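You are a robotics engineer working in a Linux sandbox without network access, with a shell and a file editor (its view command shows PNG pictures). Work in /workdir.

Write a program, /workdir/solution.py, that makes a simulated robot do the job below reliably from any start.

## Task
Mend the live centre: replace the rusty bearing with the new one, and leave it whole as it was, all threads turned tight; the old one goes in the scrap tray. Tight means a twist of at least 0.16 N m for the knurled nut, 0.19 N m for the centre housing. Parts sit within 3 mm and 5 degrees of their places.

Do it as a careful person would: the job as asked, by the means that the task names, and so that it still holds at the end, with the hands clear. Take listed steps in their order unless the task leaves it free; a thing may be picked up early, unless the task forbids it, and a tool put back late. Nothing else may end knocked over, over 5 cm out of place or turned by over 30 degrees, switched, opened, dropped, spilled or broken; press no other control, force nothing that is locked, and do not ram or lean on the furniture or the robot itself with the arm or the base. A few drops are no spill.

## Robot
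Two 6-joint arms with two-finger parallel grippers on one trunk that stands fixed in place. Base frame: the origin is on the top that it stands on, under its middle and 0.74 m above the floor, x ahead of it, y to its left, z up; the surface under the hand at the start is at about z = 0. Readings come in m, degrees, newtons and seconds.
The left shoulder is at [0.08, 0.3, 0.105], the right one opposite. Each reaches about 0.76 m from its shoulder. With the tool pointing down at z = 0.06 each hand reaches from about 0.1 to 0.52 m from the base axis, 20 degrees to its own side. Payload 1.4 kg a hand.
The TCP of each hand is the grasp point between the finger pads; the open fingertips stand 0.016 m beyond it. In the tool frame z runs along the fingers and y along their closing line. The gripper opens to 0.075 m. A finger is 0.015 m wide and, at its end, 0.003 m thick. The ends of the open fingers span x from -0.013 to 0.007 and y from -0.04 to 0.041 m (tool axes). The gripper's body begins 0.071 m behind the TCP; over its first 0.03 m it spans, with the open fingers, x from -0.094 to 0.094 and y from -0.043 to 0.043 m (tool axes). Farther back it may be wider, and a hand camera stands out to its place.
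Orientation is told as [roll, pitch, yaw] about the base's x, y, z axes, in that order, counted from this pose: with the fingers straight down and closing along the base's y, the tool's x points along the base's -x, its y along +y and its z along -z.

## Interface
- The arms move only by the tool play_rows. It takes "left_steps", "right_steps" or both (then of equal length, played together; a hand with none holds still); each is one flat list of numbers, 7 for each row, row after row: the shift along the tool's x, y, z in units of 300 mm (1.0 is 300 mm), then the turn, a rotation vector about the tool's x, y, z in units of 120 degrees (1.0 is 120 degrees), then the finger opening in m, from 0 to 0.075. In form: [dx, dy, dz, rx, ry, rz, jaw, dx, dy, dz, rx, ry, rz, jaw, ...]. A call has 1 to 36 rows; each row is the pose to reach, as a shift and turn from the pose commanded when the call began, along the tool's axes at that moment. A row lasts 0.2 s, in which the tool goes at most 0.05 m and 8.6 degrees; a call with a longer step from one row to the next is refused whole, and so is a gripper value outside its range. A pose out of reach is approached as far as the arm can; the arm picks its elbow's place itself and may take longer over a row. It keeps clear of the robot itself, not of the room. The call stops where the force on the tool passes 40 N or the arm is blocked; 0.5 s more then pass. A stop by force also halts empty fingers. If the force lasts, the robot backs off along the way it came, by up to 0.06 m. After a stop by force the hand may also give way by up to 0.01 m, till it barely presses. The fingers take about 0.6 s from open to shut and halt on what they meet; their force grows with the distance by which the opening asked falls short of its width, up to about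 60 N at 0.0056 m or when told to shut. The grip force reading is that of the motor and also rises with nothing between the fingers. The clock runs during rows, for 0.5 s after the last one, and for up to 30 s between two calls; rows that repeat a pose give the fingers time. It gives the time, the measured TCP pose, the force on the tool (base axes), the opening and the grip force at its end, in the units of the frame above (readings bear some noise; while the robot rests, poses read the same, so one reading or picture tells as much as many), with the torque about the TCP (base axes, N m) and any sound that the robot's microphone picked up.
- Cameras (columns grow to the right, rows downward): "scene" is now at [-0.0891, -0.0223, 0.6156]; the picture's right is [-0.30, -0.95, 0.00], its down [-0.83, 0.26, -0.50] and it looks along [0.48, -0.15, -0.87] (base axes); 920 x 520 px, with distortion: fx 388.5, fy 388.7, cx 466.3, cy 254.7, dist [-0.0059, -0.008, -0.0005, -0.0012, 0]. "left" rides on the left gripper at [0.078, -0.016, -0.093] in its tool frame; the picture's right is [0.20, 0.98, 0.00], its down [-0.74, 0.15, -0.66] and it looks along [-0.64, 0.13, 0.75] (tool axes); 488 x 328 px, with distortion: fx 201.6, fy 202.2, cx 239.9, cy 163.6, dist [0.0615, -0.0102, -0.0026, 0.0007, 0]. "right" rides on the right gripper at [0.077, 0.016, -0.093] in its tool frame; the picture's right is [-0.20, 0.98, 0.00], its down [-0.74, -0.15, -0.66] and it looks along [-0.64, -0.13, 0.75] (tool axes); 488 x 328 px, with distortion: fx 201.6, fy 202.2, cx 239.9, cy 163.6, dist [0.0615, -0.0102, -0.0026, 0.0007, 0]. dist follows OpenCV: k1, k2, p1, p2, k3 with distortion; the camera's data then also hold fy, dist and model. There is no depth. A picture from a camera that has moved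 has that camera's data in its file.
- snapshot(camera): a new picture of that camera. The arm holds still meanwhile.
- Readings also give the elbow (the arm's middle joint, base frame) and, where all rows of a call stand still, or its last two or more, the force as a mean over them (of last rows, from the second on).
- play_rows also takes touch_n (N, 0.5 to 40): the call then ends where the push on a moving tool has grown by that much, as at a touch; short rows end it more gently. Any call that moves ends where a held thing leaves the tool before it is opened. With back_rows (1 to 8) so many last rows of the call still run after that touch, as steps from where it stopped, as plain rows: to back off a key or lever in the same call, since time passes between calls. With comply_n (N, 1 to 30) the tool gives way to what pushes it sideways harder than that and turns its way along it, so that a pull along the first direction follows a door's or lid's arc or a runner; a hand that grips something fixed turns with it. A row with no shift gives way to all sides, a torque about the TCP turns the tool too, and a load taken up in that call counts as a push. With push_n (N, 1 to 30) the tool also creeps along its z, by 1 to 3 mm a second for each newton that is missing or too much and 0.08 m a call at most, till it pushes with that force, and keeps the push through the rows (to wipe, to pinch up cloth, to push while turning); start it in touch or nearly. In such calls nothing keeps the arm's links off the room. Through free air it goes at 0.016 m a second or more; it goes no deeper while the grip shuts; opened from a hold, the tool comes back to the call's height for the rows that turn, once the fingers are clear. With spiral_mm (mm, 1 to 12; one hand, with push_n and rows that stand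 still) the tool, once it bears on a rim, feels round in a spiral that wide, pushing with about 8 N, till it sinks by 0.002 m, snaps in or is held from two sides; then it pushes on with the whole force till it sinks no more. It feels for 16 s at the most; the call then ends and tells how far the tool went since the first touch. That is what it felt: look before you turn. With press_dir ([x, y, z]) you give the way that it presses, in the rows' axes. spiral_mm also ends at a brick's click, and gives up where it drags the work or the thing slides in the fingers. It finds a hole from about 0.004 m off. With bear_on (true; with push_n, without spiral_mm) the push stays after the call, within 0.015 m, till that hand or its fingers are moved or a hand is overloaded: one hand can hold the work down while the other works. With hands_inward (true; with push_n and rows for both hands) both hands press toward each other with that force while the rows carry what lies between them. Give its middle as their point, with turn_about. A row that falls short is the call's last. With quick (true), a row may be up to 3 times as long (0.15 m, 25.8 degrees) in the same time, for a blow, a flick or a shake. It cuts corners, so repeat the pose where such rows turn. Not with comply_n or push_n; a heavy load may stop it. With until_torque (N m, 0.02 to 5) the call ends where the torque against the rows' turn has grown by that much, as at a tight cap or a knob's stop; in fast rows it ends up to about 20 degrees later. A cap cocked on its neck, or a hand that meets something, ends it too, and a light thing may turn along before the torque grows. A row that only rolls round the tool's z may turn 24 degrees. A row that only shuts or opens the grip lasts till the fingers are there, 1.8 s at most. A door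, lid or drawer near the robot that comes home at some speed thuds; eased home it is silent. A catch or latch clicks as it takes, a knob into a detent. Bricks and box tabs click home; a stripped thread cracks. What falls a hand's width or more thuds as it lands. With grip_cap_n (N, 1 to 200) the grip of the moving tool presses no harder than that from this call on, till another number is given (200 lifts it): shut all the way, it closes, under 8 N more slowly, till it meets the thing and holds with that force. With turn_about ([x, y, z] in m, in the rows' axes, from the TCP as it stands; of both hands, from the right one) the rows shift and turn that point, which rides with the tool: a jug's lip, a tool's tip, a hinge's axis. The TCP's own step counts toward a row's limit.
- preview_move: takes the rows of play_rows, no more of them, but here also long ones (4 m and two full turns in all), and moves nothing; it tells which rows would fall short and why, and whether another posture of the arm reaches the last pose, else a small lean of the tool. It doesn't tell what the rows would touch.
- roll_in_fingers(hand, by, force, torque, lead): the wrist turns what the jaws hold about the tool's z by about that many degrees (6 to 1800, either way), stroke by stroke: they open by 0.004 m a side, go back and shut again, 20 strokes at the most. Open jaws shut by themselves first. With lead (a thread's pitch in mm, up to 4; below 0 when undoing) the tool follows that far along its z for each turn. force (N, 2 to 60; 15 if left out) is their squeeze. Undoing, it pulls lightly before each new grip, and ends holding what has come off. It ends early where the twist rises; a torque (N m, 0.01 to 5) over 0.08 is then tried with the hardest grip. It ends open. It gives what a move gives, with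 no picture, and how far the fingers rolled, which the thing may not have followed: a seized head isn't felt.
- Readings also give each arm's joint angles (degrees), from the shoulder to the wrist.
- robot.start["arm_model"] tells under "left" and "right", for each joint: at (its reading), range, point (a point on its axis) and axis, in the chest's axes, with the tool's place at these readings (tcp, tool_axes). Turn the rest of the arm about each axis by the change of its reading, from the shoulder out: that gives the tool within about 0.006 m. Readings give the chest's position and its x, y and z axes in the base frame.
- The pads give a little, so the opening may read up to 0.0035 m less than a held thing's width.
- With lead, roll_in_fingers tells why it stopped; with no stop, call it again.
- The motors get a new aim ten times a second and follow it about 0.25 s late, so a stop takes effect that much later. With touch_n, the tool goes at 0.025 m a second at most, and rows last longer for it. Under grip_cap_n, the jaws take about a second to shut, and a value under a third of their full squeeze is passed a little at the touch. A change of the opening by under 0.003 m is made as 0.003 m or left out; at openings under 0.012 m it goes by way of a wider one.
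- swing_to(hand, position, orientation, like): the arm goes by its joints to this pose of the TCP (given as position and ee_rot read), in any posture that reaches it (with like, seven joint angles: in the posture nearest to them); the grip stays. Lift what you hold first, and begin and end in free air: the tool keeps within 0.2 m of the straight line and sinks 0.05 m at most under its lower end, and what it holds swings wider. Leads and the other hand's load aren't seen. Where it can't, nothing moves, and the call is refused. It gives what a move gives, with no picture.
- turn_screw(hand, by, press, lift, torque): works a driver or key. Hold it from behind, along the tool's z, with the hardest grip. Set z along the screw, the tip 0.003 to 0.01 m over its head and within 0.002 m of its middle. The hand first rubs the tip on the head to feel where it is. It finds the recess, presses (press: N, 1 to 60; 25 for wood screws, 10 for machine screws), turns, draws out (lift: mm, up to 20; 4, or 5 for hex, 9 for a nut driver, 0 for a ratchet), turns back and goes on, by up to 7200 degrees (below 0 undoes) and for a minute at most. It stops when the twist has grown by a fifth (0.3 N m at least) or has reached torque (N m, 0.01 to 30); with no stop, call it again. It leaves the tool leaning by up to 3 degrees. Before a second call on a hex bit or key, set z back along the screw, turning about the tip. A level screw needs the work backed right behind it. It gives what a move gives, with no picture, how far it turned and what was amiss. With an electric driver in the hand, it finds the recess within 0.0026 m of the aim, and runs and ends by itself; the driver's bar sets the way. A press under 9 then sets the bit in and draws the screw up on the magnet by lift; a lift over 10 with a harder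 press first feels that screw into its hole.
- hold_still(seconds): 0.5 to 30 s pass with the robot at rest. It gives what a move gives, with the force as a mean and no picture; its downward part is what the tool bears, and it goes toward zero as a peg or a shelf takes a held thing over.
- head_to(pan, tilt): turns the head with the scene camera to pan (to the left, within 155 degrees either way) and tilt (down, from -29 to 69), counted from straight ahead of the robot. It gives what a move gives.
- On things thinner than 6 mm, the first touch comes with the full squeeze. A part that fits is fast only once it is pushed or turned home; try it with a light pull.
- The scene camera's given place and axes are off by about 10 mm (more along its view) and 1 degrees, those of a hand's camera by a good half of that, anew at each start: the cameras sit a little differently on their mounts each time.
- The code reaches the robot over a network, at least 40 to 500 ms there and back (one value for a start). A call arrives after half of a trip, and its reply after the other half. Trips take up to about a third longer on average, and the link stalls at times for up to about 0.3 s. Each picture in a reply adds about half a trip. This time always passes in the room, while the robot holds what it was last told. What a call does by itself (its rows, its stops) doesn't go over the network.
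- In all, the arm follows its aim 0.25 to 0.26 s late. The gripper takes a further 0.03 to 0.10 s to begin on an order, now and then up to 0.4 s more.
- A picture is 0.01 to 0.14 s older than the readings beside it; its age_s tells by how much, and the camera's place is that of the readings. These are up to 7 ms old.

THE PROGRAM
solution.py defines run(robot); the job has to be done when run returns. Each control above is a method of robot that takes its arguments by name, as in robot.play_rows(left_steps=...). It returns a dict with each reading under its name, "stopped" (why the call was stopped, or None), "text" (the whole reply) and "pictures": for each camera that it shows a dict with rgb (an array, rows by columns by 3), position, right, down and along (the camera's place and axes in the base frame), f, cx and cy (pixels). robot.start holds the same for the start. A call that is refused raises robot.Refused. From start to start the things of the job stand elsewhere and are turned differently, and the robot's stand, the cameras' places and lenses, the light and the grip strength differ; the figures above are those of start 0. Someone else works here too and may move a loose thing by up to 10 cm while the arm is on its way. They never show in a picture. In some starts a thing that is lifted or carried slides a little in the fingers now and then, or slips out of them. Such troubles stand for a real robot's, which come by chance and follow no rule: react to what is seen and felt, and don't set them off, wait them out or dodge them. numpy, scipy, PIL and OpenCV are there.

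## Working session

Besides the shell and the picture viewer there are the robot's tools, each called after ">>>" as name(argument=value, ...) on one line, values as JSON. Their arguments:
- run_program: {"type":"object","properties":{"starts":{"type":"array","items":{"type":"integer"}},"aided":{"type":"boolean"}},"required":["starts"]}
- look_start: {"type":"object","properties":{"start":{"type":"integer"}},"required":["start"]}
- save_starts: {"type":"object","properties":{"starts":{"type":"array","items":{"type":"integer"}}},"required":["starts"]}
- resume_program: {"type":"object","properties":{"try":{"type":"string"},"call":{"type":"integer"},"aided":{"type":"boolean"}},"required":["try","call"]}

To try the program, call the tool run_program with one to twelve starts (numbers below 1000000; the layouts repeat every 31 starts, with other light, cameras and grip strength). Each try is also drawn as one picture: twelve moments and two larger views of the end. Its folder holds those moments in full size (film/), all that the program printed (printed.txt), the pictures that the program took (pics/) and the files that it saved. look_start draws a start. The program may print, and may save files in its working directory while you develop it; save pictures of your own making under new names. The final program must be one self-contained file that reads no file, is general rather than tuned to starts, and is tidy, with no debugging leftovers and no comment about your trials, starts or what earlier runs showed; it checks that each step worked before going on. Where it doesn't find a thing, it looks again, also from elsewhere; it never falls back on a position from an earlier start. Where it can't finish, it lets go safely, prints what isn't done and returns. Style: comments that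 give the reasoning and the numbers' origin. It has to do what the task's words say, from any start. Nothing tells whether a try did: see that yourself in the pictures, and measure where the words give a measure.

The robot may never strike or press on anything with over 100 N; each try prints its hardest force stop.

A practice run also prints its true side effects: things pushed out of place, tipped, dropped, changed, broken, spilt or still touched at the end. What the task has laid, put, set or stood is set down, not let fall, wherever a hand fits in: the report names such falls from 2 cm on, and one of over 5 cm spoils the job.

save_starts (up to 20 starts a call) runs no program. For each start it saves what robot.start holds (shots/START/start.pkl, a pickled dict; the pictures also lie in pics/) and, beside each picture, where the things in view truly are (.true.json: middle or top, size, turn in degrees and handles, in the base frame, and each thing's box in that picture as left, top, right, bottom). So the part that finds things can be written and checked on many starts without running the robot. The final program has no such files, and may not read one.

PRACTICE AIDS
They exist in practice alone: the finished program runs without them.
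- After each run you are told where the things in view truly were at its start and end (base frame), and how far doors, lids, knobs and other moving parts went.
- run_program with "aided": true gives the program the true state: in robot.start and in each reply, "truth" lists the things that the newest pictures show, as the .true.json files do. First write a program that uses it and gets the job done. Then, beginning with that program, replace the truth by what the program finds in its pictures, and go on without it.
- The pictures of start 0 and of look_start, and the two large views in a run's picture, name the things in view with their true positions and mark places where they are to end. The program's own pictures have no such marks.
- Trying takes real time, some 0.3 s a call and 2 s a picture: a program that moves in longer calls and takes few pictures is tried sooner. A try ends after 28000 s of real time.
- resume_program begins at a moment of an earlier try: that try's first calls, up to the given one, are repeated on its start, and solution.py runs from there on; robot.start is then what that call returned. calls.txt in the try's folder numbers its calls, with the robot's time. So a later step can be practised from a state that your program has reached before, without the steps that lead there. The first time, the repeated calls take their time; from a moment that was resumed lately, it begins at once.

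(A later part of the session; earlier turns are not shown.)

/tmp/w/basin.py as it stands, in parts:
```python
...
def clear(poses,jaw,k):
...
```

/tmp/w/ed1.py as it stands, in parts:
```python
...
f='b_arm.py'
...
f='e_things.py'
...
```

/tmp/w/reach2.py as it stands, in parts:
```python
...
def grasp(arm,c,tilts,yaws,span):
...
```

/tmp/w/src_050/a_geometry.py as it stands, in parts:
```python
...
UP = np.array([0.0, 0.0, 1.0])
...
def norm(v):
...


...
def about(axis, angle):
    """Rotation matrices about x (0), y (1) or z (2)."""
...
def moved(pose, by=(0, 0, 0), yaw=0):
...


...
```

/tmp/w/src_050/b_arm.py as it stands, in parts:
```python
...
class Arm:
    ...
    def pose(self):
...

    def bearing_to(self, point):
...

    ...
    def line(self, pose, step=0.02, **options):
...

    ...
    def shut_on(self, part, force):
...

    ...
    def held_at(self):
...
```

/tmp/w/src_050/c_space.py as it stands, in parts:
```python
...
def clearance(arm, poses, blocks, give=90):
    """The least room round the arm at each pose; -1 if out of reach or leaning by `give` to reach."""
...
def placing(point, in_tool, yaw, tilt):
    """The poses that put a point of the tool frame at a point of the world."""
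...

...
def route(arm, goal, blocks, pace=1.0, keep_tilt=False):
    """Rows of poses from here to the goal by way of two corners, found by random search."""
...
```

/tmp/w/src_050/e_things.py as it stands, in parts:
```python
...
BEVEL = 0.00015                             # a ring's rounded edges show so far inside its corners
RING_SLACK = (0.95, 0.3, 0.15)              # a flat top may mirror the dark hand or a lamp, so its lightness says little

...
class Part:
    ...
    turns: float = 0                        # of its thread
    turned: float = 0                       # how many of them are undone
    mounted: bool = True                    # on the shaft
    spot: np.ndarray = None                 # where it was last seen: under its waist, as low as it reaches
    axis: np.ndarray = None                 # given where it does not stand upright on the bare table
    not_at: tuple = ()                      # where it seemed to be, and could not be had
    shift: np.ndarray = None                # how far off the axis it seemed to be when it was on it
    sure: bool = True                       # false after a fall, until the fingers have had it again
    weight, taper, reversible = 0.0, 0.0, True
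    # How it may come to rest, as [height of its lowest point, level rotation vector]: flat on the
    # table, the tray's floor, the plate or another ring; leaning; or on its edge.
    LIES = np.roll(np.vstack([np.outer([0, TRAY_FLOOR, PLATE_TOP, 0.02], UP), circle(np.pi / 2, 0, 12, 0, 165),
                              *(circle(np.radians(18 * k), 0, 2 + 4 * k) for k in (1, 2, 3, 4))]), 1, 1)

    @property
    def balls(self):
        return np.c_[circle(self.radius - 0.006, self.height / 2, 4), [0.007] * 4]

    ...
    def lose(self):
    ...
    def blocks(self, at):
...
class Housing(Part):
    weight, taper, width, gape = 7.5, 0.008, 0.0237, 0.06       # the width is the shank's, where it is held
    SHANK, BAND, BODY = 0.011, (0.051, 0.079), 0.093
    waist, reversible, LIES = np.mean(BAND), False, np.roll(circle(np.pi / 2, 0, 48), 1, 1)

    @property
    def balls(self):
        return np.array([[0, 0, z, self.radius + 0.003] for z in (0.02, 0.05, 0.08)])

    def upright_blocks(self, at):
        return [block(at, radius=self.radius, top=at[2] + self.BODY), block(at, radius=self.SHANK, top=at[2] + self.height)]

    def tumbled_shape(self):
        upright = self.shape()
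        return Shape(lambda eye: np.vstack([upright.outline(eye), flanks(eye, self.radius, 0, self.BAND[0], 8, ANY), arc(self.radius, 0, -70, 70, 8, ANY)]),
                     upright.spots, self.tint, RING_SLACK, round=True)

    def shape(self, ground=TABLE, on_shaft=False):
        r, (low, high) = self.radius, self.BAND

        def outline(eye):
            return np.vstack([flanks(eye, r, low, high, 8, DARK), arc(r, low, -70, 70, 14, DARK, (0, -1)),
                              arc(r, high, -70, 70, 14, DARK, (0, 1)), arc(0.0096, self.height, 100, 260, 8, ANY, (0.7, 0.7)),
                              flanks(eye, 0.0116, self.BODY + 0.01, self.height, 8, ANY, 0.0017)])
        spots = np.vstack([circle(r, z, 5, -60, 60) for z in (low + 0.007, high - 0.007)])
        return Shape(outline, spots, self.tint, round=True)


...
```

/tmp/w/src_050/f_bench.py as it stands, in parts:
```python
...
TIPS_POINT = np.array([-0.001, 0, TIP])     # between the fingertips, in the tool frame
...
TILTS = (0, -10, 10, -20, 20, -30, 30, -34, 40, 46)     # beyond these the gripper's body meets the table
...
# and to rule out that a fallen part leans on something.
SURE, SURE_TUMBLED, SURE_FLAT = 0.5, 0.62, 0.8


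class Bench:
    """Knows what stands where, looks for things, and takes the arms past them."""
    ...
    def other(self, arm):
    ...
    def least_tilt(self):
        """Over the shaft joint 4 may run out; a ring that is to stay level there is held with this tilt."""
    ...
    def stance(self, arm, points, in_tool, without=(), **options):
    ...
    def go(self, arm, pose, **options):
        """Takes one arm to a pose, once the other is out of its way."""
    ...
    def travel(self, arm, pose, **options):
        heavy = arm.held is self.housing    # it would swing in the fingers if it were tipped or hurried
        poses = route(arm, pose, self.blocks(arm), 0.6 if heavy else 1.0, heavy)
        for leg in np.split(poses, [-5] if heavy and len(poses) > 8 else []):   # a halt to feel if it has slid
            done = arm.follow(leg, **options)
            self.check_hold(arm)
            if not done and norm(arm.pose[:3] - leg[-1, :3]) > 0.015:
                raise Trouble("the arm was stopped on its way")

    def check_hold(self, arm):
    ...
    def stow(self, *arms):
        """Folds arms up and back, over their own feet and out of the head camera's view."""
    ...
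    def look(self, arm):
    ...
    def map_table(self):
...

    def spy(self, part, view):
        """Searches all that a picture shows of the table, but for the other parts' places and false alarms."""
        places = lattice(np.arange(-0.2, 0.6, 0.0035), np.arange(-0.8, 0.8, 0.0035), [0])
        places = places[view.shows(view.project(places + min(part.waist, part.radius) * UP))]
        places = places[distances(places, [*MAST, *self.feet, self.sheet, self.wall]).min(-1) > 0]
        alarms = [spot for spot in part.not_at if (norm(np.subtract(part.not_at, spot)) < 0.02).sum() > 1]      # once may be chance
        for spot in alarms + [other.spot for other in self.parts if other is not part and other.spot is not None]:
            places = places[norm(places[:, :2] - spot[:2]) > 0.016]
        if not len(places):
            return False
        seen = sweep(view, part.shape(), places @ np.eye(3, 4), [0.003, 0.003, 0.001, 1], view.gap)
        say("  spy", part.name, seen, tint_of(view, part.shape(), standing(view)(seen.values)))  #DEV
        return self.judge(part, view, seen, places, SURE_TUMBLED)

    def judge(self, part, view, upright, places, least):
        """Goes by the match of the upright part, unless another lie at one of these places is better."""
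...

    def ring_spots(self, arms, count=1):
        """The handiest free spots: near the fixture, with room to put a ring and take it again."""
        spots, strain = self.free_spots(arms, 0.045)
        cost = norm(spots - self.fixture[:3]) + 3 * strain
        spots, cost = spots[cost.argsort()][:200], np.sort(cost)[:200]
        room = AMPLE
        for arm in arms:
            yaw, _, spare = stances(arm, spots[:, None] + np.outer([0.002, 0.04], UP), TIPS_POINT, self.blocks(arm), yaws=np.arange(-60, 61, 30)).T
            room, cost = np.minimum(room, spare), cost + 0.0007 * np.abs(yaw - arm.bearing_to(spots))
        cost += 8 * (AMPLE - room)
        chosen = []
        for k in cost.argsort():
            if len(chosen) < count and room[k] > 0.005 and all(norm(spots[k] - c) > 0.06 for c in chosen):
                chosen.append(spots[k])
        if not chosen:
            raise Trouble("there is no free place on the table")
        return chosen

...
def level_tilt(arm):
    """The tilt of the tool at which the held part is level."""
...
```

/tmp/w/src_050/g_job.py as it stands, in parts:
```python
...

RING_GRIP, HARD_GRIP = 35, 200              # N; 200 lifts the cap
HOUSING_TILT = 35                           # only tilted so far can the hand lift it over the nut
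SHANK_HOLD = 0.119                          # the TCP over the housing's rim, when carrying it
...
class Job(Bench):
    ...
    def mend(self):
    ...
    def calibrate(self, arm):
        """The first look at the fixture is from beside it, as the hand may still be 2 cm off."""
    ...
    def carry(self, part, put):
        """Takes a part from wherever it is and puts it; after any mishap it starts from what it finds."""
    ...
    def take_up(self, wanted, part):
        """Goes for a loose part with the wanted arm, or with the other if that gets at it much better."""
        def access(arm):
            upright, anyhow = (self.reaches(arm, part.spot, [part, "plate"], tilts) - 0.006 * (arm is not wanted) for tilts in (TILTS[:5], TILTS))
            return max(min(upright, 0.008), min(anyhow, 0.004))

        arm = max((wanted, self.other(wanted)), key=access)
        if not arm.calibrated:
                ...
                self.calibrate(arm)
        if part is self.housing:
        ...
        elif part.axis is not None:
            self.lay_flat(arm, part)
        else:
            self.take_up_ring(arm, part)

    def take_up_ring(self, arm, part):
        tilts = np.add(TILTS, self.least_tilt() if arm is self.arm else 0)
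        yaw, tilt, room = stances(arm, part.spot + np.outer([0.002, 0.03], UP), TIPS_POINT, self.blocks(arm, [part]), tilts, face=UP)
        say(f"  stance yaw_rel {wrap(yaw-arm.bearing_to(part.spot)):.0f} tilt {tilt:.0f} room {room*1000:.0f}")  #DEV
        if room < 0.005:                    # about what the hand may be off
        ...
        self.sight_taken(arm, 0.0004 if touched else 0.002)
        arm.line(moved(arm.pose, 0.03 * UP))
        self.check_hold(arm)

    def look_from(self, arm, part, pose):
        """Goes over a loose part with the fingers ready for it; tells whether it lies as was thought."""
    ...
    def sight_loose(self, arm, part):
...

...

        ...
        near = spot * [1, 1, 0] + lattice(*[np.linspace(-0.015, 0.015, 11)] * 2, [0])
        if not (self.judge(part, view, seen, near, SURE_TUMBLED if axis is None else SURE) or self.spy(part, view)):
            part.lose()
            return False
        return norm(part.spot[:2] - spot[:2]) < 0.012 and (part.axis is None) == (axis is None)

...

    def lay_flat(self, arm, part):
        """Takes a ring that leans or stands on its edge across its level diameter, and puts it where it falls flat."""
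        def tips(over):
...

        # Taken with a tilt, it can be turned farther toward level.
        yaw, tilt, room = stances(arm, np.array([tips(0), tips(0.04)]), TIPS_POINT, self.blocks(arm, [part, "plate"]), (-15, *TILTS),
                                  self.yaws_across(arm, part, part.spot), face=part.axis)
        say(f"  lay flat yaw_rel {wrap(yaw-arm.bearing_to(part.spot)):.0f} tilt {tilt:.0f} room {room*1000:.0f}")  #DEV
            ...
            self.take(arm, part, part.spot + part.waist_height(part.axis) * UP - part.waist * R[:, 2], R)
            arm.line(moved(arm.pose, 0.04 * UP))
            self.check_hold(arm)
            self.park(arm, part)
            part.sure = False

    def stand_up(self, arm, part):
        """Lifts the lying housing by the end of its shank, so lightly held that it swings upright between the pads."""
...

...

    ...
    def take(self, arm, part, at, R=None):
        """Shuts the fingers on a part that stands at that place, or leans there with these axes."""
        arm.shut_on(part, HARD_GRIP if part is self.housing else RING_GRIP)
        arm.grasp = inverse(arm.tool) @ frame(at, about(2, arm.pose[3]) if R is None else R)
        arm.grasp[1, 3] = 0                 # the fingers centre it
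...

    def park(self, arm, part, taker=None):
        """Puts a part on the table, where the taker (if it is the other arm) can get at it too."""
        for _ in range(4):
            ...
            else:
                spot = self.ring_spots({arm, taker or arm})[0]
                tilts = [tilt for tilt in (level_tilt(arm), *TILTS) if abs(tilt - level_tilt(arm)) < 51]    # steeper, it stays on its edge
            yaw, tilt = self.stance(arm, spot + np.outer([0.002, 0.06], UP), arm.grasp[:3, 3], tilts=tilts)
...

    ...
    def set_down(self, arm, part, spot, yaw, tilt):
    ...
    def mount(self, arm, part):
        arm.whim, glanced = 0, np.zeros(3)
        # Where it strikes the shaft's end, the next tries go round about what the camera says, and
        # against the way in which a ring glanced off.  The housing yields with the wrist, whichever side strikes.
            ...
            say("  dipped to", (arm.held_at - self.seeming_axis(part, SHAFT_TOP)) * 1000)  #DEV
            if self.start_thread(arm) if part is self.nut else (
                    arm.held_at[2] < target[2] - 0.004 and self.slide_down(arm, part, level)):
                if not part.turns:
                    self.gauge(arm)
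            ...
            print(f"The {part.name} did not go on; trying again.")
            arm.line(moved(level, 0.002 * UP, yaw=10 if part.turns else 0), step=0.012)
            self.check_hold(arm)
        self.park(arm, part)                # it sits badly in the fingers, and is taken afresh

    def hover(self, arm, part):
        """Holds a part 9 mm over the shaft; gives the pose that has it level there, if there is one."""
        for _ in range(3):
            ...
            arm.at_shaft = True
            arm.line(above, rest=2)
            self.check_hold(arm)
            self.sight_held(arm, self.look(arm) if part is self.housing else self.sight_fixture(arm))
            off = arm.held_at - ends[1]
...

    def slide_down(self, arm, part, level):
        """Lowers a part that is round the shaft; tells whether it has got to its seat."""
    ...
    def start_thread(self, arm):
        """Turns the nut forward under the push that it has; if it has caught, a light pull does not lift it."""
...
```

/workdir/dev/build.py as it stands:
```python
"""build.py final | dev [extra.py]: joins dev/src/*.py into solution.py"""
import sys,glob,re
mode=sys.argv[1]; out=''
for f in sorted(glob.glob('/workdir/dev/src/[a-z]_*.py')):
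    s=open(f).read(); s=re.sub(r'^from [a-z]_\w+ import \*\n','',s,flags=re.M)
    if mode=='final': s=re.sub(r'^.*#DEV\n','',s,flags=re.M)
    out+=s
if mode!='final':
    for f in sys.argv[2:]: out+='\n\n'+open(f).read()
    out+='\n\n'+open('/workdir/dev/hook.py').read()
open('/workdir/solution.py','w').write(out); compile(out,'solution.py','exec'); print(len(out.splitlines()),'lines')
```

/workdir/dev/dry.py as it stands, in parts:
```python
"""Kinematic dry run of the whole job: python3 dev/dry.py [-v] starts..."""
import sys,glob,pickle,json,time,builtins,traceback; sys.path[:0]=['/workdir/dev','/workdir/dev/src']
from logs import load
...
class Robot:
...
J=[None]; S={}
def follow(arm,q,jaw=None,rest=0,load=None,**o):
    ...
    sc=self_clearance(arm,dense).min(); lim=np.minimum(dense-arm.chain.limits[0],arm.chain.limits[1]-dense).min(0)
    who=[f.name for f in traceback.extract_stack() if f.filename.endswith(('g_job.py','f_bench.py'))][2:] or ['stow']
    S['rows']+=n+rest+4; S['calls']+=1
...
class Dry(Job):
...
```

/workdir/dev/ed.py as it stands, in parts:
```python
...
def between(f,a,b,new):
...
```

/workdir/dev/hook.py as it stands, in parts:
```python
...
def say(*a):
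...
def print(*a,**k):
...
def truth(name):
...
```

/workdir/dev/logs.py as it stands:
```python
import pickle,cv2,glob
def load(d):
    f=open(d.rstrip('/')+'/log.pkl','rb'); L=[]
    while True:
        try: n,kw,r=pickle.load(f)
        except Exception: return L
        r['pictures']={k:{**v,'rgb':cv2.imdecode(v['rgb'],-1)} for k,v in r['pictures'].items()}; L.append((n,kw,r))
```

```bash
cd /workdir; python3 - <<'E'
import sys; sys.path.insert(0,'/workdir/dev'); from ed import *
G='g_job.py'; F='f_bench.py'
sub(G,'''RING_GRIP, HARD_GRIP = 35, 200              # N; 200 lifts the cap
''','''RING_GRIP, HARD_GRIP = 35, 200              # N; 200 lifts the cap
''')
sub(F,'''SURE, SURE_TUMBLED, SURE_FLAT = 0.5, 0.62, 0.8
''','''SURE, SURE_TUMBLED, SURE_FLAT = 0.5, 0.62, 0.8
# N.  This bears ten times a ring's weight; one that slips out of a hard grip shoots away like a pip.
CARRY_GRIP = 11
''')
sub(F,'''        poses = route(arm, pose, self.blocks(arm), 0.6 if heavy else 1.0, heavy)
''','''        poses = route(arm, pose, self.blocks(arm), 0.6 if heavy else 1.0, heavy)
        if arm.held and not heavy:
            options["grip_cap_n"] = CARRY_GRIP
''')
sub(G,'''        else:
            self.take_up_ring(arm, part)

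    def take_up_ring(self, arm, part):
        tilts = np.add(TILTS, self.least_tilt() if arm is self.arm else 0)
''','''        else:
            self.take_up_ring(arm, part, np.add(TILTS, self.least_tilt() if arm is self.arm else 0))

    def take_up_ring(self, arm, part, tilts):
''')
sub(G,'''        arm.line(moved(arm.pose, 0.03 * UP))
        self.check_hold(arm)

    def look_from''','''        arm.line(moved(arm.pose, 0.03 * UP), grip_cap_n=CARRY_GRIP)
        self.check_hold(arm)

    def look_from''')
sub(G,'''            arm.line(moved(arm.pose, 0.04 * UP))
            self.check_hold(arm)
            self.park(arm, part)
            part.sure = False
''','''            arm.line(moved(arm.pose, 0.04 * UP), grip_cap_n=CARRY_GRIP)
            self.check_hold(arm)
            self.park(arm, part)
            part.sure = False

    def turn_over(self, arm, part):
        """Rolls a ring onto its edge with all the tilt that the hand has at the table; lay_flat rolls it on from there."""
        self.park(arm, part)
        self.take_up_ring(arm, part, (-30,))
        if arm.held:
            spot = self.ring_spots([arm])[0]
            yaw, tilt = self.stance(arm, spot + np.outer([part.radius, 0.06], UP), arm.grasp[:3, 3], tilts=(48,), yaws=np.arange(-60, 61, 10))
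            self.go(arm, placing(spot + 0.06 * UP, arm.grasp[:3, 3], yaw, tilt), rest=1)
            self.set_down(arm, part, spot, yaw, tilt)
            part.axis, part.sure = about(2, yaw)[:, 0], False
''')
sub(G,'''        arm.whim, glanced = 0, np.zeros(3)
''','''        arm.whim, glanced, slid_over = 0, np.zeros(3), 0
''')
sub(G,'''            if self.start_thread(arm) if part is self.nut else (
                    arm.held_at[2] < target[2] - 0.004 and self.slide_down(arm, part, level)):
''','''            entered = arm.held_at[2] < target[2] - 0.004
            if self.start_thread(arm) if part is self.nut else entered and self.slide_down(arm, part, level):
''')
sub(G,'''            arm.line(moved(level, 0.002 * UP, yaw=10 if part.turns else 0), step=0.012)
            self.check_hold(arm)
''','''            arm.line(moved(level, 0.002 * UP, yaw=10 if part.turns else 0), step=0.012)
            self.check_hold(arm)
            slid_over += entered and part is self.nut
            if slid_over == 2:              # upside down after a fall, it looks the same but does not bite
                return self.turn_over(arm, part)
''')
sub(G,'''            arm.line(above, rest=2)
            self.check_hold(arm)
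''','''            arm.line(above, rest=2, grip_cap_n=part.grip)
            self.check_hold(arm)
''')
sub(G,'''        arm.shut_on(part, HARD_GRIP if part is self.housing else RING_GRIP)
''','''        arm.shut_on(part, part.grip)
''')
sub(G,'''RING_GRIP, HARD_GRIP = 35, 200              # N; 200 lifts the cap
''','')
sub('e_things.py','''RING_SLACK = (0.95''','''RING_GRIP, HARD_GRIP = 35, 200              # N; 200 lifts the cap
RING_SLACK = (0.95''')
sub('e_things.py','''    weight, taper, reversible = 0.0, 0.0, True
''','''    weight, grip, taper, reversible = 0.0, RING_GRIP, 0.0, True
''')
sub('e_things.py','''    weight, taper, width, gape = 7.5, 0.008, 0.0237, 0.06       # the width is the shank's, where it is held
''','''    weight, grip, taper, width, gape = 7.5, HARD_GRIP, 0.008, 0.0237, 0.06      # the width is the shank's, where it is held
''')
# another part's place
sub(F,'''        alarms = [spot for spot in part.not_at if (norm(np.subtract(part.not_at, spot)) < 0.02).sum() > 1]      # once may be chance
        for spot in alarms + [other.spot for other in self.parts if other is not part and other.spot is not None]:
            places = places[norm(places[:, :2] - spot[:2]) > 0.016]
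        if not len(places):
''','''        places = places[self.may_be(part, places)]
        if not len(places):
''')
sub(F,'''    def spy(self, part, view):
        """Searches all that a picture shows of the table, but for the other parts' places and false alarms."""
''','''    def may_be(self, part, places):
        """Which of these places are neither another part's nor a false alarm."""
        alarms = [spot for spot in part.not_at if (norm(np.subtract(part.not_at, spot)) < 0.02).sum() > 1]      # once may be chance
        taken = alarms + [other.spot for other in self.parts if other is not part and other.spot is not None]
        return (norm(places[..., None, :2] - np.reshape(taken, (-1, 3))[:, :2]) > 0.016).all(-1)

    def spy(self, part, view):
        """Searches all that a picture shows of the table."""
''')
sub(G,'''        if not (self.judge(part, view, seen, near, SURE_TUMBLED if axis is None else SURE) or self.spy(part, view)):
            part.lose()
''','''        found = self.judge(part, view, seen, near, SURE_TUMBLED if axis is None else SURE) or self.spy(part, view)
        if not (found and self.may_be(part, part.spot)):
            part.spot = spot
            part.lose()
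''')
E
grep -n "not_at\|\.spot" dev/src/*.py | grep "spot, .*=\|spot =" 
```

```text
dev/src/e_things.py:76:        self.spot, self.axis, self.not_at, self.mounted, self.sure = None, None, (), False, True
dev/src/e_things.py:79:        self.spot, self.axis, self.not_at = None, None, (*self.not_at, self.spot)
dev/src/f_bench.py:325:            part.spot, part.axis = upright.values[:3], None
dev/src/f_bench.py:340:            part.spot, part.sure = np.r_[seen.values[:2], max(seen.values[2], 0)], False
dev/src/g_job.py:104:                    part.spot = arm.pose[:3] * [1, 1, 0]
dev/src/g_job.py:167:        view, spot, axis, pivot = self.look(arm), part.spot, part.axis, frame(0.7 * part.height * UP)
dev/src/g_job.py:177:            part.spot = spot
dev/src/g_job.py:211:            part.spot, part.axis = (part.spot + shift) * [1, 1, 0], None
dev/src/g_job.py:267:            part.spot, part.axis, part.sure = stands[:3] * [1, 1, 0], None, False
dev/src/g_job.py:347:        part.spot = arm.held_at - askew * UP
```

```bash
cd /workdir; cat > dev/dry2.py <<'E'
"""Dry run with the nut turned over once."""
import sys; sys.path.insert(0,'/workdir/dev')
from dry import *
import dry
class D2(Dry):
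    flipped=False
    def mount(s,arm,part):
        if part is s.nut and not s.flipped:
            s.flipped=True; s.hover(arm,part); S['warn'].clear(); s.turn_over(arm,part); print('    turned:',part.axis is not None, part.spot); return
        return Dry.mount(s,arm,part)
    def lay_flat(s,arm,part):
        ax=part.axis; Dry.lay_flat(s,arm,part); print('    lay flat: level',round(level_tilt(arm)),'released at',round(arm.pose[4]), arm.side, part.axis)
for k in [int(a) for a in sys.argv[1:] if a!='-v']:
    S.update(rows=0,calls=0,looks=0,warn=[],step='',swing={},hous=9,spots=[]); t=time.time()
    job=J[0]=D2(Robot(k)); g_job.print=(lambda *a: print('   ',*a) if 'is tight' not in a[0] else None)
    try: job.mend(); res='ok'
    except Exception as e: res=f"FAIL {S['step']} {e} "+' '.join(f'{f.name}:{f.lineno}' for f in traceback.extract_tb((e.__context__ or e).__traceback__))
    print(k,job.arm and job.arm.side,res)
    for w in S['warn'][:4]: print('      ',w)
E
(python3 dev/dry2.py $(seq 0 15) > /tmp/w/d2a.txt 2>&1 &) ; python3 dev/dry2.py $(seq 16 30) > /tmp/w/d2b.txt 2>&1; sleep 20; cat /tmp/w/d2a.txt /tmp/w/d2b.txt | cut -c1-200
```

```text
    turned: True [ 0.12   0.045 -0.   ]
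    lay flat: level -80 released at -30 right None
16 right ok
    turned: True [ 0.135 -0.03  -0.   ]
    lay flat: level -80 released at -30 right None
17 right ok
    turned: True [ 0.12   0.045 -0.   ]
    lay flat: level -80 released at -30 right None
18 right ok
    draw_out knurled nut right [ 0.12  -0.075 -0.   ] [ 0.14 -0.04 -0.  ]
    turned: False [ 0.14 -0.04 -0.  ]
19 right ok
    turned: True [0.195 0.075 0.   ]
    lay flat: level -80 released at -30 left None
20 left ok
    turned: True [ 0.195 -0.03   0.   ]
    lay flat: level -80 released at -30 left None
21 left ok
    turned: True [0.21  0.075 0.   ]
    lay flat: level -80 released at -30 left None
22 left ok
    turned: True [ 0.135 -0.03   0.   ]
    lay flat: level -80 released at -30 right None
23 right ok
    turned: True [ 0.18  0.   -0.  ]
    lay flat: level -80 released at -30 right None
24 right ok
    turned: True [ 0.18  0.   -0.  ]
    lay flat: level -80 released at -30 right None
25 right ok
    turned: True [ 0.195 -0.03  -0.   ]
    lay flat: level -80 released at -30 left None
26 left ok
    turned: True [ 0.18  0.   -0.  ]
    lay flat: level -80 released at -30 right None
27 right ok
    turned: True [ 0.195 -0.03   0.   ]
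    lay flat: level -80 released at -30 left None
28 left ok
    turned: True [ 0.18  0.   -0.  ]
    lay flat: level -80 released at -30 right None
29 right ok
    turned: True [ 0.24  -0.195 -0.   ]
    lay flat: level -80 released at -30 right None
30 right ok
```

```bash
cd /workdir; sleep 30; cat /tmp/w/d2a.txt | cut -c1-200
```

```text
    turned: True [ 0.135 -0.03  -0.   ]
    lay flat: level -80 released at -30 right None
0 right ok
    turned: True [0.195 0.075 0.   ]
    lay flat: level -80 released at -30 left None
1 left ok
    turned: True [0.18 0.   0.  ]
    lay flat: level -80 released at -30 right None
2 right ok
    turned: True [ 0.195 -0.03  -0.   ]
    lay flat: level -80 released at -30 left None
3 left ok
    draw_out new bearing right [ 0.03 -0.18  0.  ] [ 0.03 -0.14  0.  ]
    turned: True [ 0.12  -0.075  0.   ]
    lay flat: level -70 released at -20 right None
4 right ok
    turned: True [ 0.195 -0.09   0.   ]
    lay flat: level -80 released at -30 right None
5 right ok
    draw_out knurled nut right [ 0.12  -0.075  0.   ] [ 0.085 -0.095  0.   ]
    turned: False [ 0.085 -0.095  0.   ]
6 right ok
    draw_out new bearing right [ 0.145 -0.199  0.   ] [ 0.145 -0.239  0.   ]
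    draw_out knurled nut right [ 0.12  -0.075 -0.   ] [ 0.14 -0.04 -0.  ]
    turned: False [ 0.14 -0.04 -0.  ]
7 right ok
    turned: True [ 0.195 -0.03  -0.   ]
    lay flat: level -80 released at -30 left None
8 left ok
    turned: True [0.12  0.045 0.   ]
    lay flat: level -80 released at -30 right None
9 right ok
    turned: True [ 0.135 -0.015 -0.   ]
    lay flat: level -80 released at -30 right None
10 right ok
    turned: True [ 0.255 -0.15   0.   ]
    lay flat: level -80 released at -30 right None
11 right ok
    turned: True [ 0.195 -0.045 -0.   ]
    lay flat: level -80 released at -30 right None
12 right ok
    turned: True [ 0.195 -0.09   0.   ]
    lay flat: level -80 released at -30 right None
13 right ok
    turned: True [ 0.195 -0.03  -0.   ]
    lay flat: level -80 released at -30 left None
14 left ok
    turned: True [0.135 0.03  0.   ]
    lay flat: level -80 released at -30 right None
15 right ok
```

```bash
cd /workdir; python3 - <<'E'
import sys; sys.path.insert(0,'/workdir/dev'); from ed import *
G='g_job.py'; F='f_bench.py'
sub(F,'''    def ring_spots(self, arms, count=1):
        """The handiest free spots: near the fixture, with room to put a ring and take it again."""
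''','''    def ring_spots(self, arms, count=1, tilt=0):
        """The handiest free spots: near the fixture, with room to put a ring and take it again with this tilt."""
''')
sub(F,'''TIPS_POINT, self.blocks(arm), yaws=np.arange(-60, 61, 30)).T
''','''TIPS_POINT, self.blocks(arm), (tilt,), np.arange(-60, 61, 30)).T
''')
sub(G,'''    def park(self, arm, part, taker=None):
''','''    def park(self, arm, part, taker=None, next_tilt=0):
''')
sub(G,'''                spot = self.ring_spots({arm, taker or arm})[0]
''','''                spot = self.ring_spots({arm, taker or arm}, tilt=next_tilt)[0]
''')
sub(G,'''            self.lay_flat(arm, part)
''','''            self.lay_flat(arm, part, (-15, *TILTS))
''')
sub(G,'''    def lay_flat(self, arm, part):
''','''    def lay_flat(self, arm, part, tilts):
''')
sub(G,'''self.blocks(arm, [part, "plate"]), (-15, *TILTS),
''','''self.blocks(arm, [part, "plate"]), tilts,
''')
between(G,'''    def turn_over(''','''    def stand_up(''','''    def turn_over(self, arm, part):
        """Rolls a ring onto its edge with all the tilt that the hand has at the table, and with a fresh hold on over."""
        self.park(arm, part, next_tilt=-30)
        self.take_up_ring(arm, part, (-30,))
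        if arm.held:
            spot = self.ring_spots([arm], tilt=-15)[0]
            yaw, tilt = self.stance(arm, spot + np.outer([part.radius, 0.06], UP), arm.grasp[:3, 3], tilts=(48,), yaws=np.arange(-60, 61, 10))
            self.go(arm, placing(spot + 0.06 * UP, arm.grasp[:3, 3], yaw, tilt), rest=1)
            self.set_down(arm, part, spot, yaw, tilt)
            part.axis, part.sure = about(2, yaw)[:, 0], False
            self.lay_flat(arm, part, (-15,))

''')
E
sed -i 's/def lay_flat(s,arm,part):/def lay_flat(s,arm,part,t):/; s/Dry.lay_flat(s,arm,part)/Dry.lay_flat(s,arm,part,t)/; s/print(.    turned:.,part.axis is not None, part.spot); //' dev/dry2.py
(python3 dev/dry2.py $(seq 0 15) > /tmp/w/d2a.txt 2>&1 &) ; python3 dev/dry2.py $(seq 16 30) > /tmp/w/d2b.txt 2>&1; sleep 45; cat /tmp/w/d2a.txt /tmp/w/d2b.txt | cut -c1-200
```

```text
    lay flat: level 75 released at 30 right None
0 right ok
    lay flat: level 75 released at 30 left None
1 left ok
    lay flat: level 75 released at 30 right None
2 right ok
    draw_out knurled nut left [ 0.195 -0.03   0.   ] [ 0.195 -0.07   0.   ]
    lay flat: level -30 released at -18 left None
3 left ok
       knurled nut:mount turn_over/take_up_ring room 6 (start 9) ball 3 block 9 self 115 lim j4 6.0
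       knurled nut:mount turn_over/take_up_ring/take room 6 (start 6) ball 3 block 9 self 117 lim j4 7.1
    draw_out new bearing right [ 0.03 -0.18  0.  ] [ 0.03 -0.14  0.  ]
    lay flat: level 75 released at 30 right None
4 right ok
    lay flat: level 75 released at 30 right None
5 right ok
    lay flat: level 75 released at 30 right None
6 right ok
    draw_out new bearing right [ 0.145 -0.199  0.   ] [ 0.145 -0.239  0.   ]
    lay flat: level 75 released at 30 right None
7 right ok
    lay flat: level 75 released at 30 left None
8 left ok
    draw_out knurled nut right [0.12  0.045 0.   ] [0.12  0.085 0.   ]
    lay flat: level -30 released at 30 right None
9 right ok
    lay flat: level 75 released at 30 right None
10 right ok
       knurled nut:mount turn_over/lay_flat room 2 (start 9) ball 8 block 7 self 91 lim j4 14.7
       knurled nut:mount turn_over/lay_flat/take room 2 (start 2) ball 8 block 7 self 93 lim j4 17.7
       knurled nut:mount turn_over/lay_flat room 4 (start 4) ball 8 block 7 self 84 lim j4 9.5
    lay flat: level 75 released at 30 right None
11 right ok
    lay flat: level 75 released at 30 right None
12 right ok
    lay flat: level 75 released at 30 right None
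13 right ok
    lay flat: level 75 released at 30 left None
14 left ok
    lay flat: level 75 released at 30 right None
15 right ok
    draw_out knurled nut right [ 0.12   0.045 -0.   ] [ 0.12   0.085 -0.   ]
    lay flat: level -30 released at 30 right None
16 right ok
    lay flat: level 75 released at 30 right None
17 right ok
    draw_out knurled nut right [0.12  0.045 0.   ] [0.12  0.085 0.   ]
    lay flat: level -30 released at 30 right None
18 right ok
    lay flat: level 75 released at 30 right None
19 right ok
    lay flat: level 75 released at 30 left None
20 left ok
    lay flat: level 75 released at 30 left None
21 left ok
    lay flat: level 75 released at 30 left None
22 left ok
    lay flat: level 75 released at 30 right None
23 right ok
    lay flat: level 75 released at 30 right None
24 right ok
    lay flat: level 75 released at 30 right None
25 right ok
    lay flat: level 75 released at 30 left None
26 left ok
    lay flat: level 75 released at 30 right None
27 right ok
    lay flat: level 75 released at 30 left None
28 left ok
    lay flat: level 75 released at 30 right None
29 right ok
    lay flat: level 75 released at 30 right None
30 right ok
```

```bash
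cd /workdir; python3 - <<'E'
import sys; sys.path.insert(0,'/workdir/dev'); from ed import *
G='g_job.py'; F='f_bench.py'
sub(F,'''    def ring_spots(self, arms, count=1, tilt=0):
        """The handiest free spots: near the fixture, with room to put a ring and take it again with this tilt."""
''','''    def ring_spots(self, arms, count=1):
        """The handiest free spots: near the fixture, with room to put a ring and take it again."""
''')
sub(F,'''TIPS_POINT, self.blocks(arm), (tilt,), np.arange(-60, 61, 30)).T
''','''TIPS_POINT, self.blocks(arm), yaws=np.arange(-60, 61, 30)).T
''')
sub(G,'''    def park(self, arm, part, taker=None, next_tilt=0):
''','''    def park(self, arm, part, taker=None):
''')
sub(G,'''                spot = self.ring_spots({arm, taker or arm}, tilt=next_tilt)[0]
''','''                spot = self.ring_spots({arm, taker or arm})[0]
''')
between(G,'''    def turn_over(''','''    def stand_up(''','''    def turn_over(self, arm, part):
        """Rolls a ring onto its edge with all the tilt that the hand has at the table, and with a fresh hold on over."""
        def room(way):
            return clearance(arm, placing(way[0] + np.outer([0.002, 0.016], UP), TIPS_POINT, way[1], tilts), self.blocks(arm), 3).min()

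        def put(tilt):
            self.go(arm, placing(spot + 0.06 * UP, arm.grasp[:3, 3], yaw, tilt), rest=1)
            self.set_down(arm, part, spot, yaw, tilt)

        tilts = np.array([-30, 48])         # the nut stays on its edge from 68 degrees on
        spot, yaw = max(((spot, arm.bearing_to(spot) + yaw) for spot in self.ring_spots([arm], 7) for yaw in range(-60, 61, 15)), key=room)
        put(level_tilt(arm))
        self.take_up_ring(arm, part, tilts[:1])
        if arm.held:
            put(tilts[1])
            part.axis, part.sure = about(2, yaw)[:, 0], False
            self.lay_flat(arm, part, (-15,))

''')
E
(python3 dev/dry2.py $(seq 0 15) > /tmp/w/d2a.txt 2>&1 &) ; python3 dev/dry2.py $(seq 16 30) > /tmp/w/d2b.txt 2>&1; sleep 45; cat /tmp/w/d2a.txt /tmp/w/d2b.txt | cut -c1-200
```

```text
    lay flat: level 75 released at 30 right None
0 right ok
    lay flat: level 75 released at 30 left None
1 left ok
    lay flat: level 75 released at 30 right None
2 right ok
    lay flat: level 75 released at 30 left None
3 left ok
    draw_out new bearing right [ 0.03 -0.18  0.  ] [ 0.03 -0.14  0.  ]
    lay flat: level 75 released at 30 right None
4 right ok
    lay flat: level 75 released at 30 right None
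5 right ok
    lay flat: level 75 released at 30 right None
6 right ok
    draw_out new bearing right [ 0.144 -0.199  0.   ] [ 0.144 -0.239  0.   ]
    lay flat: level 75 released at 30 right None
7 right ok
    lay flat: level 75 released at 30 left None
8 left ok
    lay flat: level 75 released at 30 right None
9 right ok
    lay flat: level 75 released at 30 right None
10 right ok
    lay flat: level 75 released at 30 right None
11 right ok
    lay flat: level 75 released at 30 right None
12 right ok
    lay flat: level 75 released at 30 right None
13 right ok
    lay flat: level 75 released at 30 left None
14 left ok
    lay flat: level 75 released at 30 right None
15 right ok
    lay flat: level 75 released at 30 right None
16 right ok
    lay flat: level 75 released at 30 right None
17 right ok
    lay flat: level 75 released at 30 right None
18 right ok
    lay flat: level 75 released at 30 right None
19 right ok
    lay flat: level 75 released at 30 left None
20 left ok
    lay flat: level 75 released at 30 left None
21 left ok
    lay flat: level 75 released at 30 left None
22 left ok
    lay flat: level 75 released at 30 right None
23 right ok
    lay flat: level 75 released at 30 right None
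24 right ok
    lay flat: level 75 released at 30 right None
25 right ok
    lay flat: level 75 released at 30 left None
26 left ok
    lay flat: level 75 released at 30 right None
27 right ok
    lay flat: level 75 released at 30 left None
28 left ok
    lay flat: level 75 released at 30 right None
29 right ok
    lay flat: level 75 released at 30 right None
30 right ok
```

```bash
cd /workdir; cat > dev/x15.py <<'E'
def run(robot):
    job=Job(robot); job.map_table(); job.calibrate(job.arm)
    job.carry(job.housing,job.park)
    job.carry(job.nut,job.turn_over); job.look(job.arm); say('RESULT first',truth('nut'))
    job.carry(job.nut,job.mount); job.look(job.arm); say('RESULT second',truth('nut'))
    job.stow(*job.arms)
E
python3 dev/build.py dev dev/x15.py
```

```text
2213 lines
```

>>> run_program(starts=[3,6,9,19,22,30], aided=true)

```text
start 3: the program ran to its end; ended at 739 s after 351 calls; force stops 0; side effects: none; picture: runs/051_start3/film.png
truly, at the start (base frame, m): new bearing middle [0.205, 0.2, 0.006], turned 61.0 degrees; centre housing middle [0.19, 0.09, 0.124], turned -90.0 degrees; scrap top [0.2, -0.24, 0.004], turned -88.0 degrees; scrap tray middle [0.2, -0.24, 0.013], turned -88.0 degrees; leaflet middle [0.479, -0.049, 0.133], turned -99.0 degrees
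truly, at the end (base frame, m): new bearing middle [0.205, 0.2, 0.006], turned 61.0 degrees; brass sleeve middle [0.19, 0.09, 0.07], turned -89.0 degrees; thrust race middle [0.19, 0.09, 0.083], turned -89.0 degrees; red bearing middle [0.19, 0.09, 0.102], turned -88.0 degrees; green seal middle [0.19, 0.09, 0.11], turned -89.0 degrees; knurled nut middle [0.19, 0.09, 0.121], turned -39.0 degrees; centre housing middle [0.252, 0.401, 0.078], turned -133.0 degrees; rusty bearing middle [0.19, 0.09, 0.058], turned -89.0 degrees; scrap top [0.2, -0.24, 0.004], turned -88.0 degrees; scrap tray middle [0.2, -0.24, 0.013], turned -88.0 degrees
The knurled nut did not go on; trying again.
The knurled nut did not go on; trying again.
The knurled nut did not go on; trying again.
The knurled nut did not go on; trying again.
The knurled nut did not go on; trying again.
The knurled nut did not go on; trying again.
The knurled nut is tight: it stood a twist of 0.88 N m.

start 6: the program ran to its end; ended at 346 s after 163 calls; force stops 0; side effects: none; picture: runs/051_start6/film.png
truly, at the start (base frame, m): new bearing middle [0.019, -0.16, 0.006], turned -3.0 degrees; centre housing middle [0.212, -0.156, 0.124], turned -45.0 degrees; scrap top [0.453, -0.382, 0.004], turned -43.0 degrees; scrap tray middle [0.453, -0.382, 0.013], turned -43.0 degrees; leaflet middle [0.378, -0.011, 0.133], turned -34.0 degrees
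truly, at the end (base frame, m): new bearing middle [0.019, -0.16, 0.006], turned -3.0 degrees; brass sleeve middle [0.213, -0.155, 0.07], turned -44.0 degrees; thrust race middle [0.212, -0.155, 0.083], turned -44.0 degrees; red bearing middle [0.212, -0.155, 0.102], turned -44.0 degrees; green seal middle [0.212, -0.156, 0.11], turned -45.0 degrees; knurled nut middle [0.212, -0.156, 0.121], turned 51.0 degrees; centre housing middle [0.059, 0.101, 0.078], turned -132.0 degrees; rusty bearing middle [0.213, -0.155, 0.058], turned -44.0 degrees; scrap top [0.453, -0.382, 0.004], turned -43.0 degrees; leaflet middle [0.378, -0.011, 0.133], turned -34.0 degrees
The knurled nut is tight: it stood a twist of 0.85 N m.

start 9: the program ran to its end; ended at 610 s after 292 calls; force stops 0; side effects: none; picture: runs/051_start9/film.png
truly, at the start (base frame, m): new bearing middle [0.135, 0.129, 0.006], turned 16.0 degrees; centre housing middle [0.19, -0.06, 0.124], turned -90.0 degrees; scrap tray middle [0.2, -0.39, 0.013], turned -88.0 degrees; leaflet middle [0.419, -0.011, 0.133], turned -94.0 degrees
truly, at the end (base frame, m): new bearing middle [0.135, 0.129, 0.006], turned 16.0 degrees; brass sleeve middle [0.19, -0.06, 0.07], turned -90.0 degrees; thrust race middle [0.19, -0.06, 0.083], turned -90.0 degrees; red bearing middle [0.19, -0.06, 0.102], turned -89.0 degrees; green seal middle [0.19, -0.06, 0.11], turned -105.0 degrees; knurled nut middle [0.19, -0.06, 0.121], turned -13.0 degrees; centre housing middle [0.159, -0.531, 0.078], turned 5.0 degrees; rusty bearing middle [0.19, -0.06, 0.058], turned -90.0 degrees; scrap top [0.2, -0.39, 0.004], turned -88.0 degrees; leaflet middle [0.419, -0.011, 0.133], turned -94.0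 degrees; scrap tray middle [0.2, -0.39, 0.013], turned -88.0 degrees
The knurled nut did not go on; trying again.
The knurled nut did not go on; trying again.
The knurled nut did not go on; trying again.
The knurled nut did not go on; trying again.
The knurled nut is tight: it stood a twist of 0.39 N m.

start 19: the program crashed; ended at 349 s after 232 calls; force stops 0; side effects: lc nut is still touched; picture: runs/051_start19/film.png
truly, at the start (base frame, m): new bearing middle [0.01, -0.108, 0.006], turned 46.0 degrees; centre housing middle [0.212, -0.156, 0.124], turned -45.0 degrees; scrap top [0.453, -0.382, 0.004], turned -43.0 degrees; scrap tray middle [0.453, -0.382, 0.013], turned -43.0 degrees; leaflet middle [0.306, 0.046, 0.133], turned -43.0 degrees
truly, at the end (base frame, m): new bearing middle [0.004, -0.103, 0.006], turned 48.0 degrees; brass sleeve middle [0.212, -0.155, 0.07], turned -45.0 degrees; thrust race middle [0.212, -0.155, 0.083], turned -45.0 degrees; red bearing middle [0.212, -0.156, 0.102], turned -43.0 degrees; green seal middle [0.212, -0.156, 0.11], turned -43.0 degrees; knurled nut middle [0.247, -0.392, 0.058], turned 48.0 degrees; centre housing middle [0.329, -0.567, 0.078], turned 96.0 degrees; rusty bearing middle [0.212, -0.155, 0.058], turned -45.0 degrees; scrap top [0.453, -0.382, 0.004], turned -43.0 degrees; scrap tray middle [0.453, -0.382, 0.013], turned -43.0 degrees; leaflet middle [0.308, 0.048, 0.133], turned -43.0 degrees
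as no room there; trying again.
Held like this, the hand has no room there.
Knurled nut: the hand has no room there; trying again.
Held like this, the hand has no room there.
Knurled nut: the hand has no room there; trying again.
Held like this, the hand has no room there.
Knurled nut: the hand has no room there; trying again.
Held like this, the hand has no room there.
Knurled nut: the hand has no room there; trying again.
Held like this, the hand has no room there.
Knurled nut: the hand has no room there; trying again.
Held like this, the hand has no room there.
Knurled nut: the hand has no room there; trying again.
Held like this, the hand has no room there.
Knurled nut: the hand has no room there; trying again.
Held like this, the hand has no room there.
Knurled nut: the hand has no room there; trying again.
Held like this, the hand has no room there.
Knurled nut: the hand has no room there; trying again.
Held like this, the hand has no room there.
Knurled nut: the hand has no room there; trying again.
Held like this, the hand has no room there.
Knurled nut: the hand has no room there; trying again.
Held like this, the hand has no room there.
Knurled nut: the hand has no room there; trying again.
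Held like this, the hand has no room there.
Knurled nut: the hand has no room there; trying again.
Held like this, the hand has no room there.
Knurled nut: the hand has no room there; trying again.
Held like this, the hand has no room there.
Knurled nut: the hand has no room there; trying again.
Held like this, the hand has no room there.
Knurled nut: the hand has no room there; trying again.
Held like this, the hand has no room there.
Knurled nut: the hand has no room there; trying again.
Held like this, the hand has no room there.
Knurled nut: the hand has no room there; trying again.
Traceback (most recent call last):
  File "solution.py", line 2211, in run
    try: _run(Logged(robot))
         ~~~~^^^^^^^^^^^^^^^
  File "solution.py", line 2146, in run
    job.carry(job.nut,job.mount); job.look(job.arm); say('RESULT second',truth('nut'))
    ~~~~~~~~~^^^^^^^^^^^^^^^^^^^
  File "solution.py", line 1557, in carry
    raise Trouble(f"the {part.name} would not go where it belongs")
<run_path>.Trouble: the knurled nut would not go where it belongs

start 22: the program ran to its end; ended at 428 s after 187 calls; force stops 0; side effects: none; picture: runs/051_start22/film.png
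truly, at the start (base frame, m): new bearing middle [0.137, 0.081, 0.006], turned -164.0 degrees; centre housing middle [0.19, 0.19, 0.124], turned -90.0 degrees; scrap top [0.2, -0.14, 0.004], turned -88.0 degrees; leaflet middle [0.438, 0.245, 0.133], turned -107.0 degrees; scrap tray middle [0.2, -0.14, 0.013], turned -88.0 degrees
truly, at the end (base frame, m): new bearing middle [0.137, 0.081, 0.006], turned -164.0 degrees; brass sleeve middle [0.19, 0.19, 0.07], turned -90.0 degrees; thrust race middle [0.19, 0.19, 0.083], turned -90.0 degrees; red bearing middle [0.19, 0.19, 0.102], turned -89.0 degrees; green seal middle [0.19, 0.19, 0.11], turned -90.0 degrees; knurled nut middle [0.19, 0.19, 0.121], turned -52.0 degrees; centre housing middle [0.135, 0.573, 0.078], turned -100.0 degrees; rusty bearing middle [0.19, 0.19, 0.058], turned -90.0 degrees; scrap top [0.2, -0.14, 0.004], turned -88.0 degrees; leaflet middle [0.438, 0.245, 0.133], turned -107.0 degrees; scrap tray middle [0.2, -0.14, 0.013], turned -88.0 degrees
The knurled nut is tight: it stood a twist of 0.81 N m.

start 30: the program ran to its end; ended at 377 s after 188 calls; force stops 0; side effects: none; picture: runs/051_start30/film.png
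truly, at the start (base frame, m): new bearing middle [0.066, -0.137, 0.006], turned 152.0 degrees; centre housing middle [0.141, -0.085, 0.124], turned -45.0 degrees; scrap top [0.382, -0.311, 0.004], turned -43.0 degrees; scrap tray middle [0.382, -0.311, 0.013], turned -43.0 degrees; leaflet middle [0.254, 0.074, 0.133], turned -31.0 degrees
truly, at the end (base frame, m): new bearing middle [0.066, -0.137, 0.006], turned 152.0 degrees; thrust race middle [0.142, -0.085, 0.083], turned -45.0 degrees; red bearing middle [0.142, -0.085, 0.102], turned -45.0 degrees; green seal middle [0.142, -0.085, 0.11], turned -45.0 degrees; knurled nut middle [0.141, -0.085, 0.121], turned -18.0 degrees; centre housing middle [0.412, -0.492, 0.078], turned 103.0 degrees; rusty bearing middle [0.142, -0.085, 0.058], turned -45.0 degrees; scrap top [0.382, -0.311, 0.004], turned -43.0 degrees; leaflet middle [0.254, 0.074, 0.133], turned -31.0 degrees; scrap tray middle [0.382, -0.311, 0.013], turned -43.0 degrees
The knurled nut is tight: it stood a twist of 0.58 N m.
```

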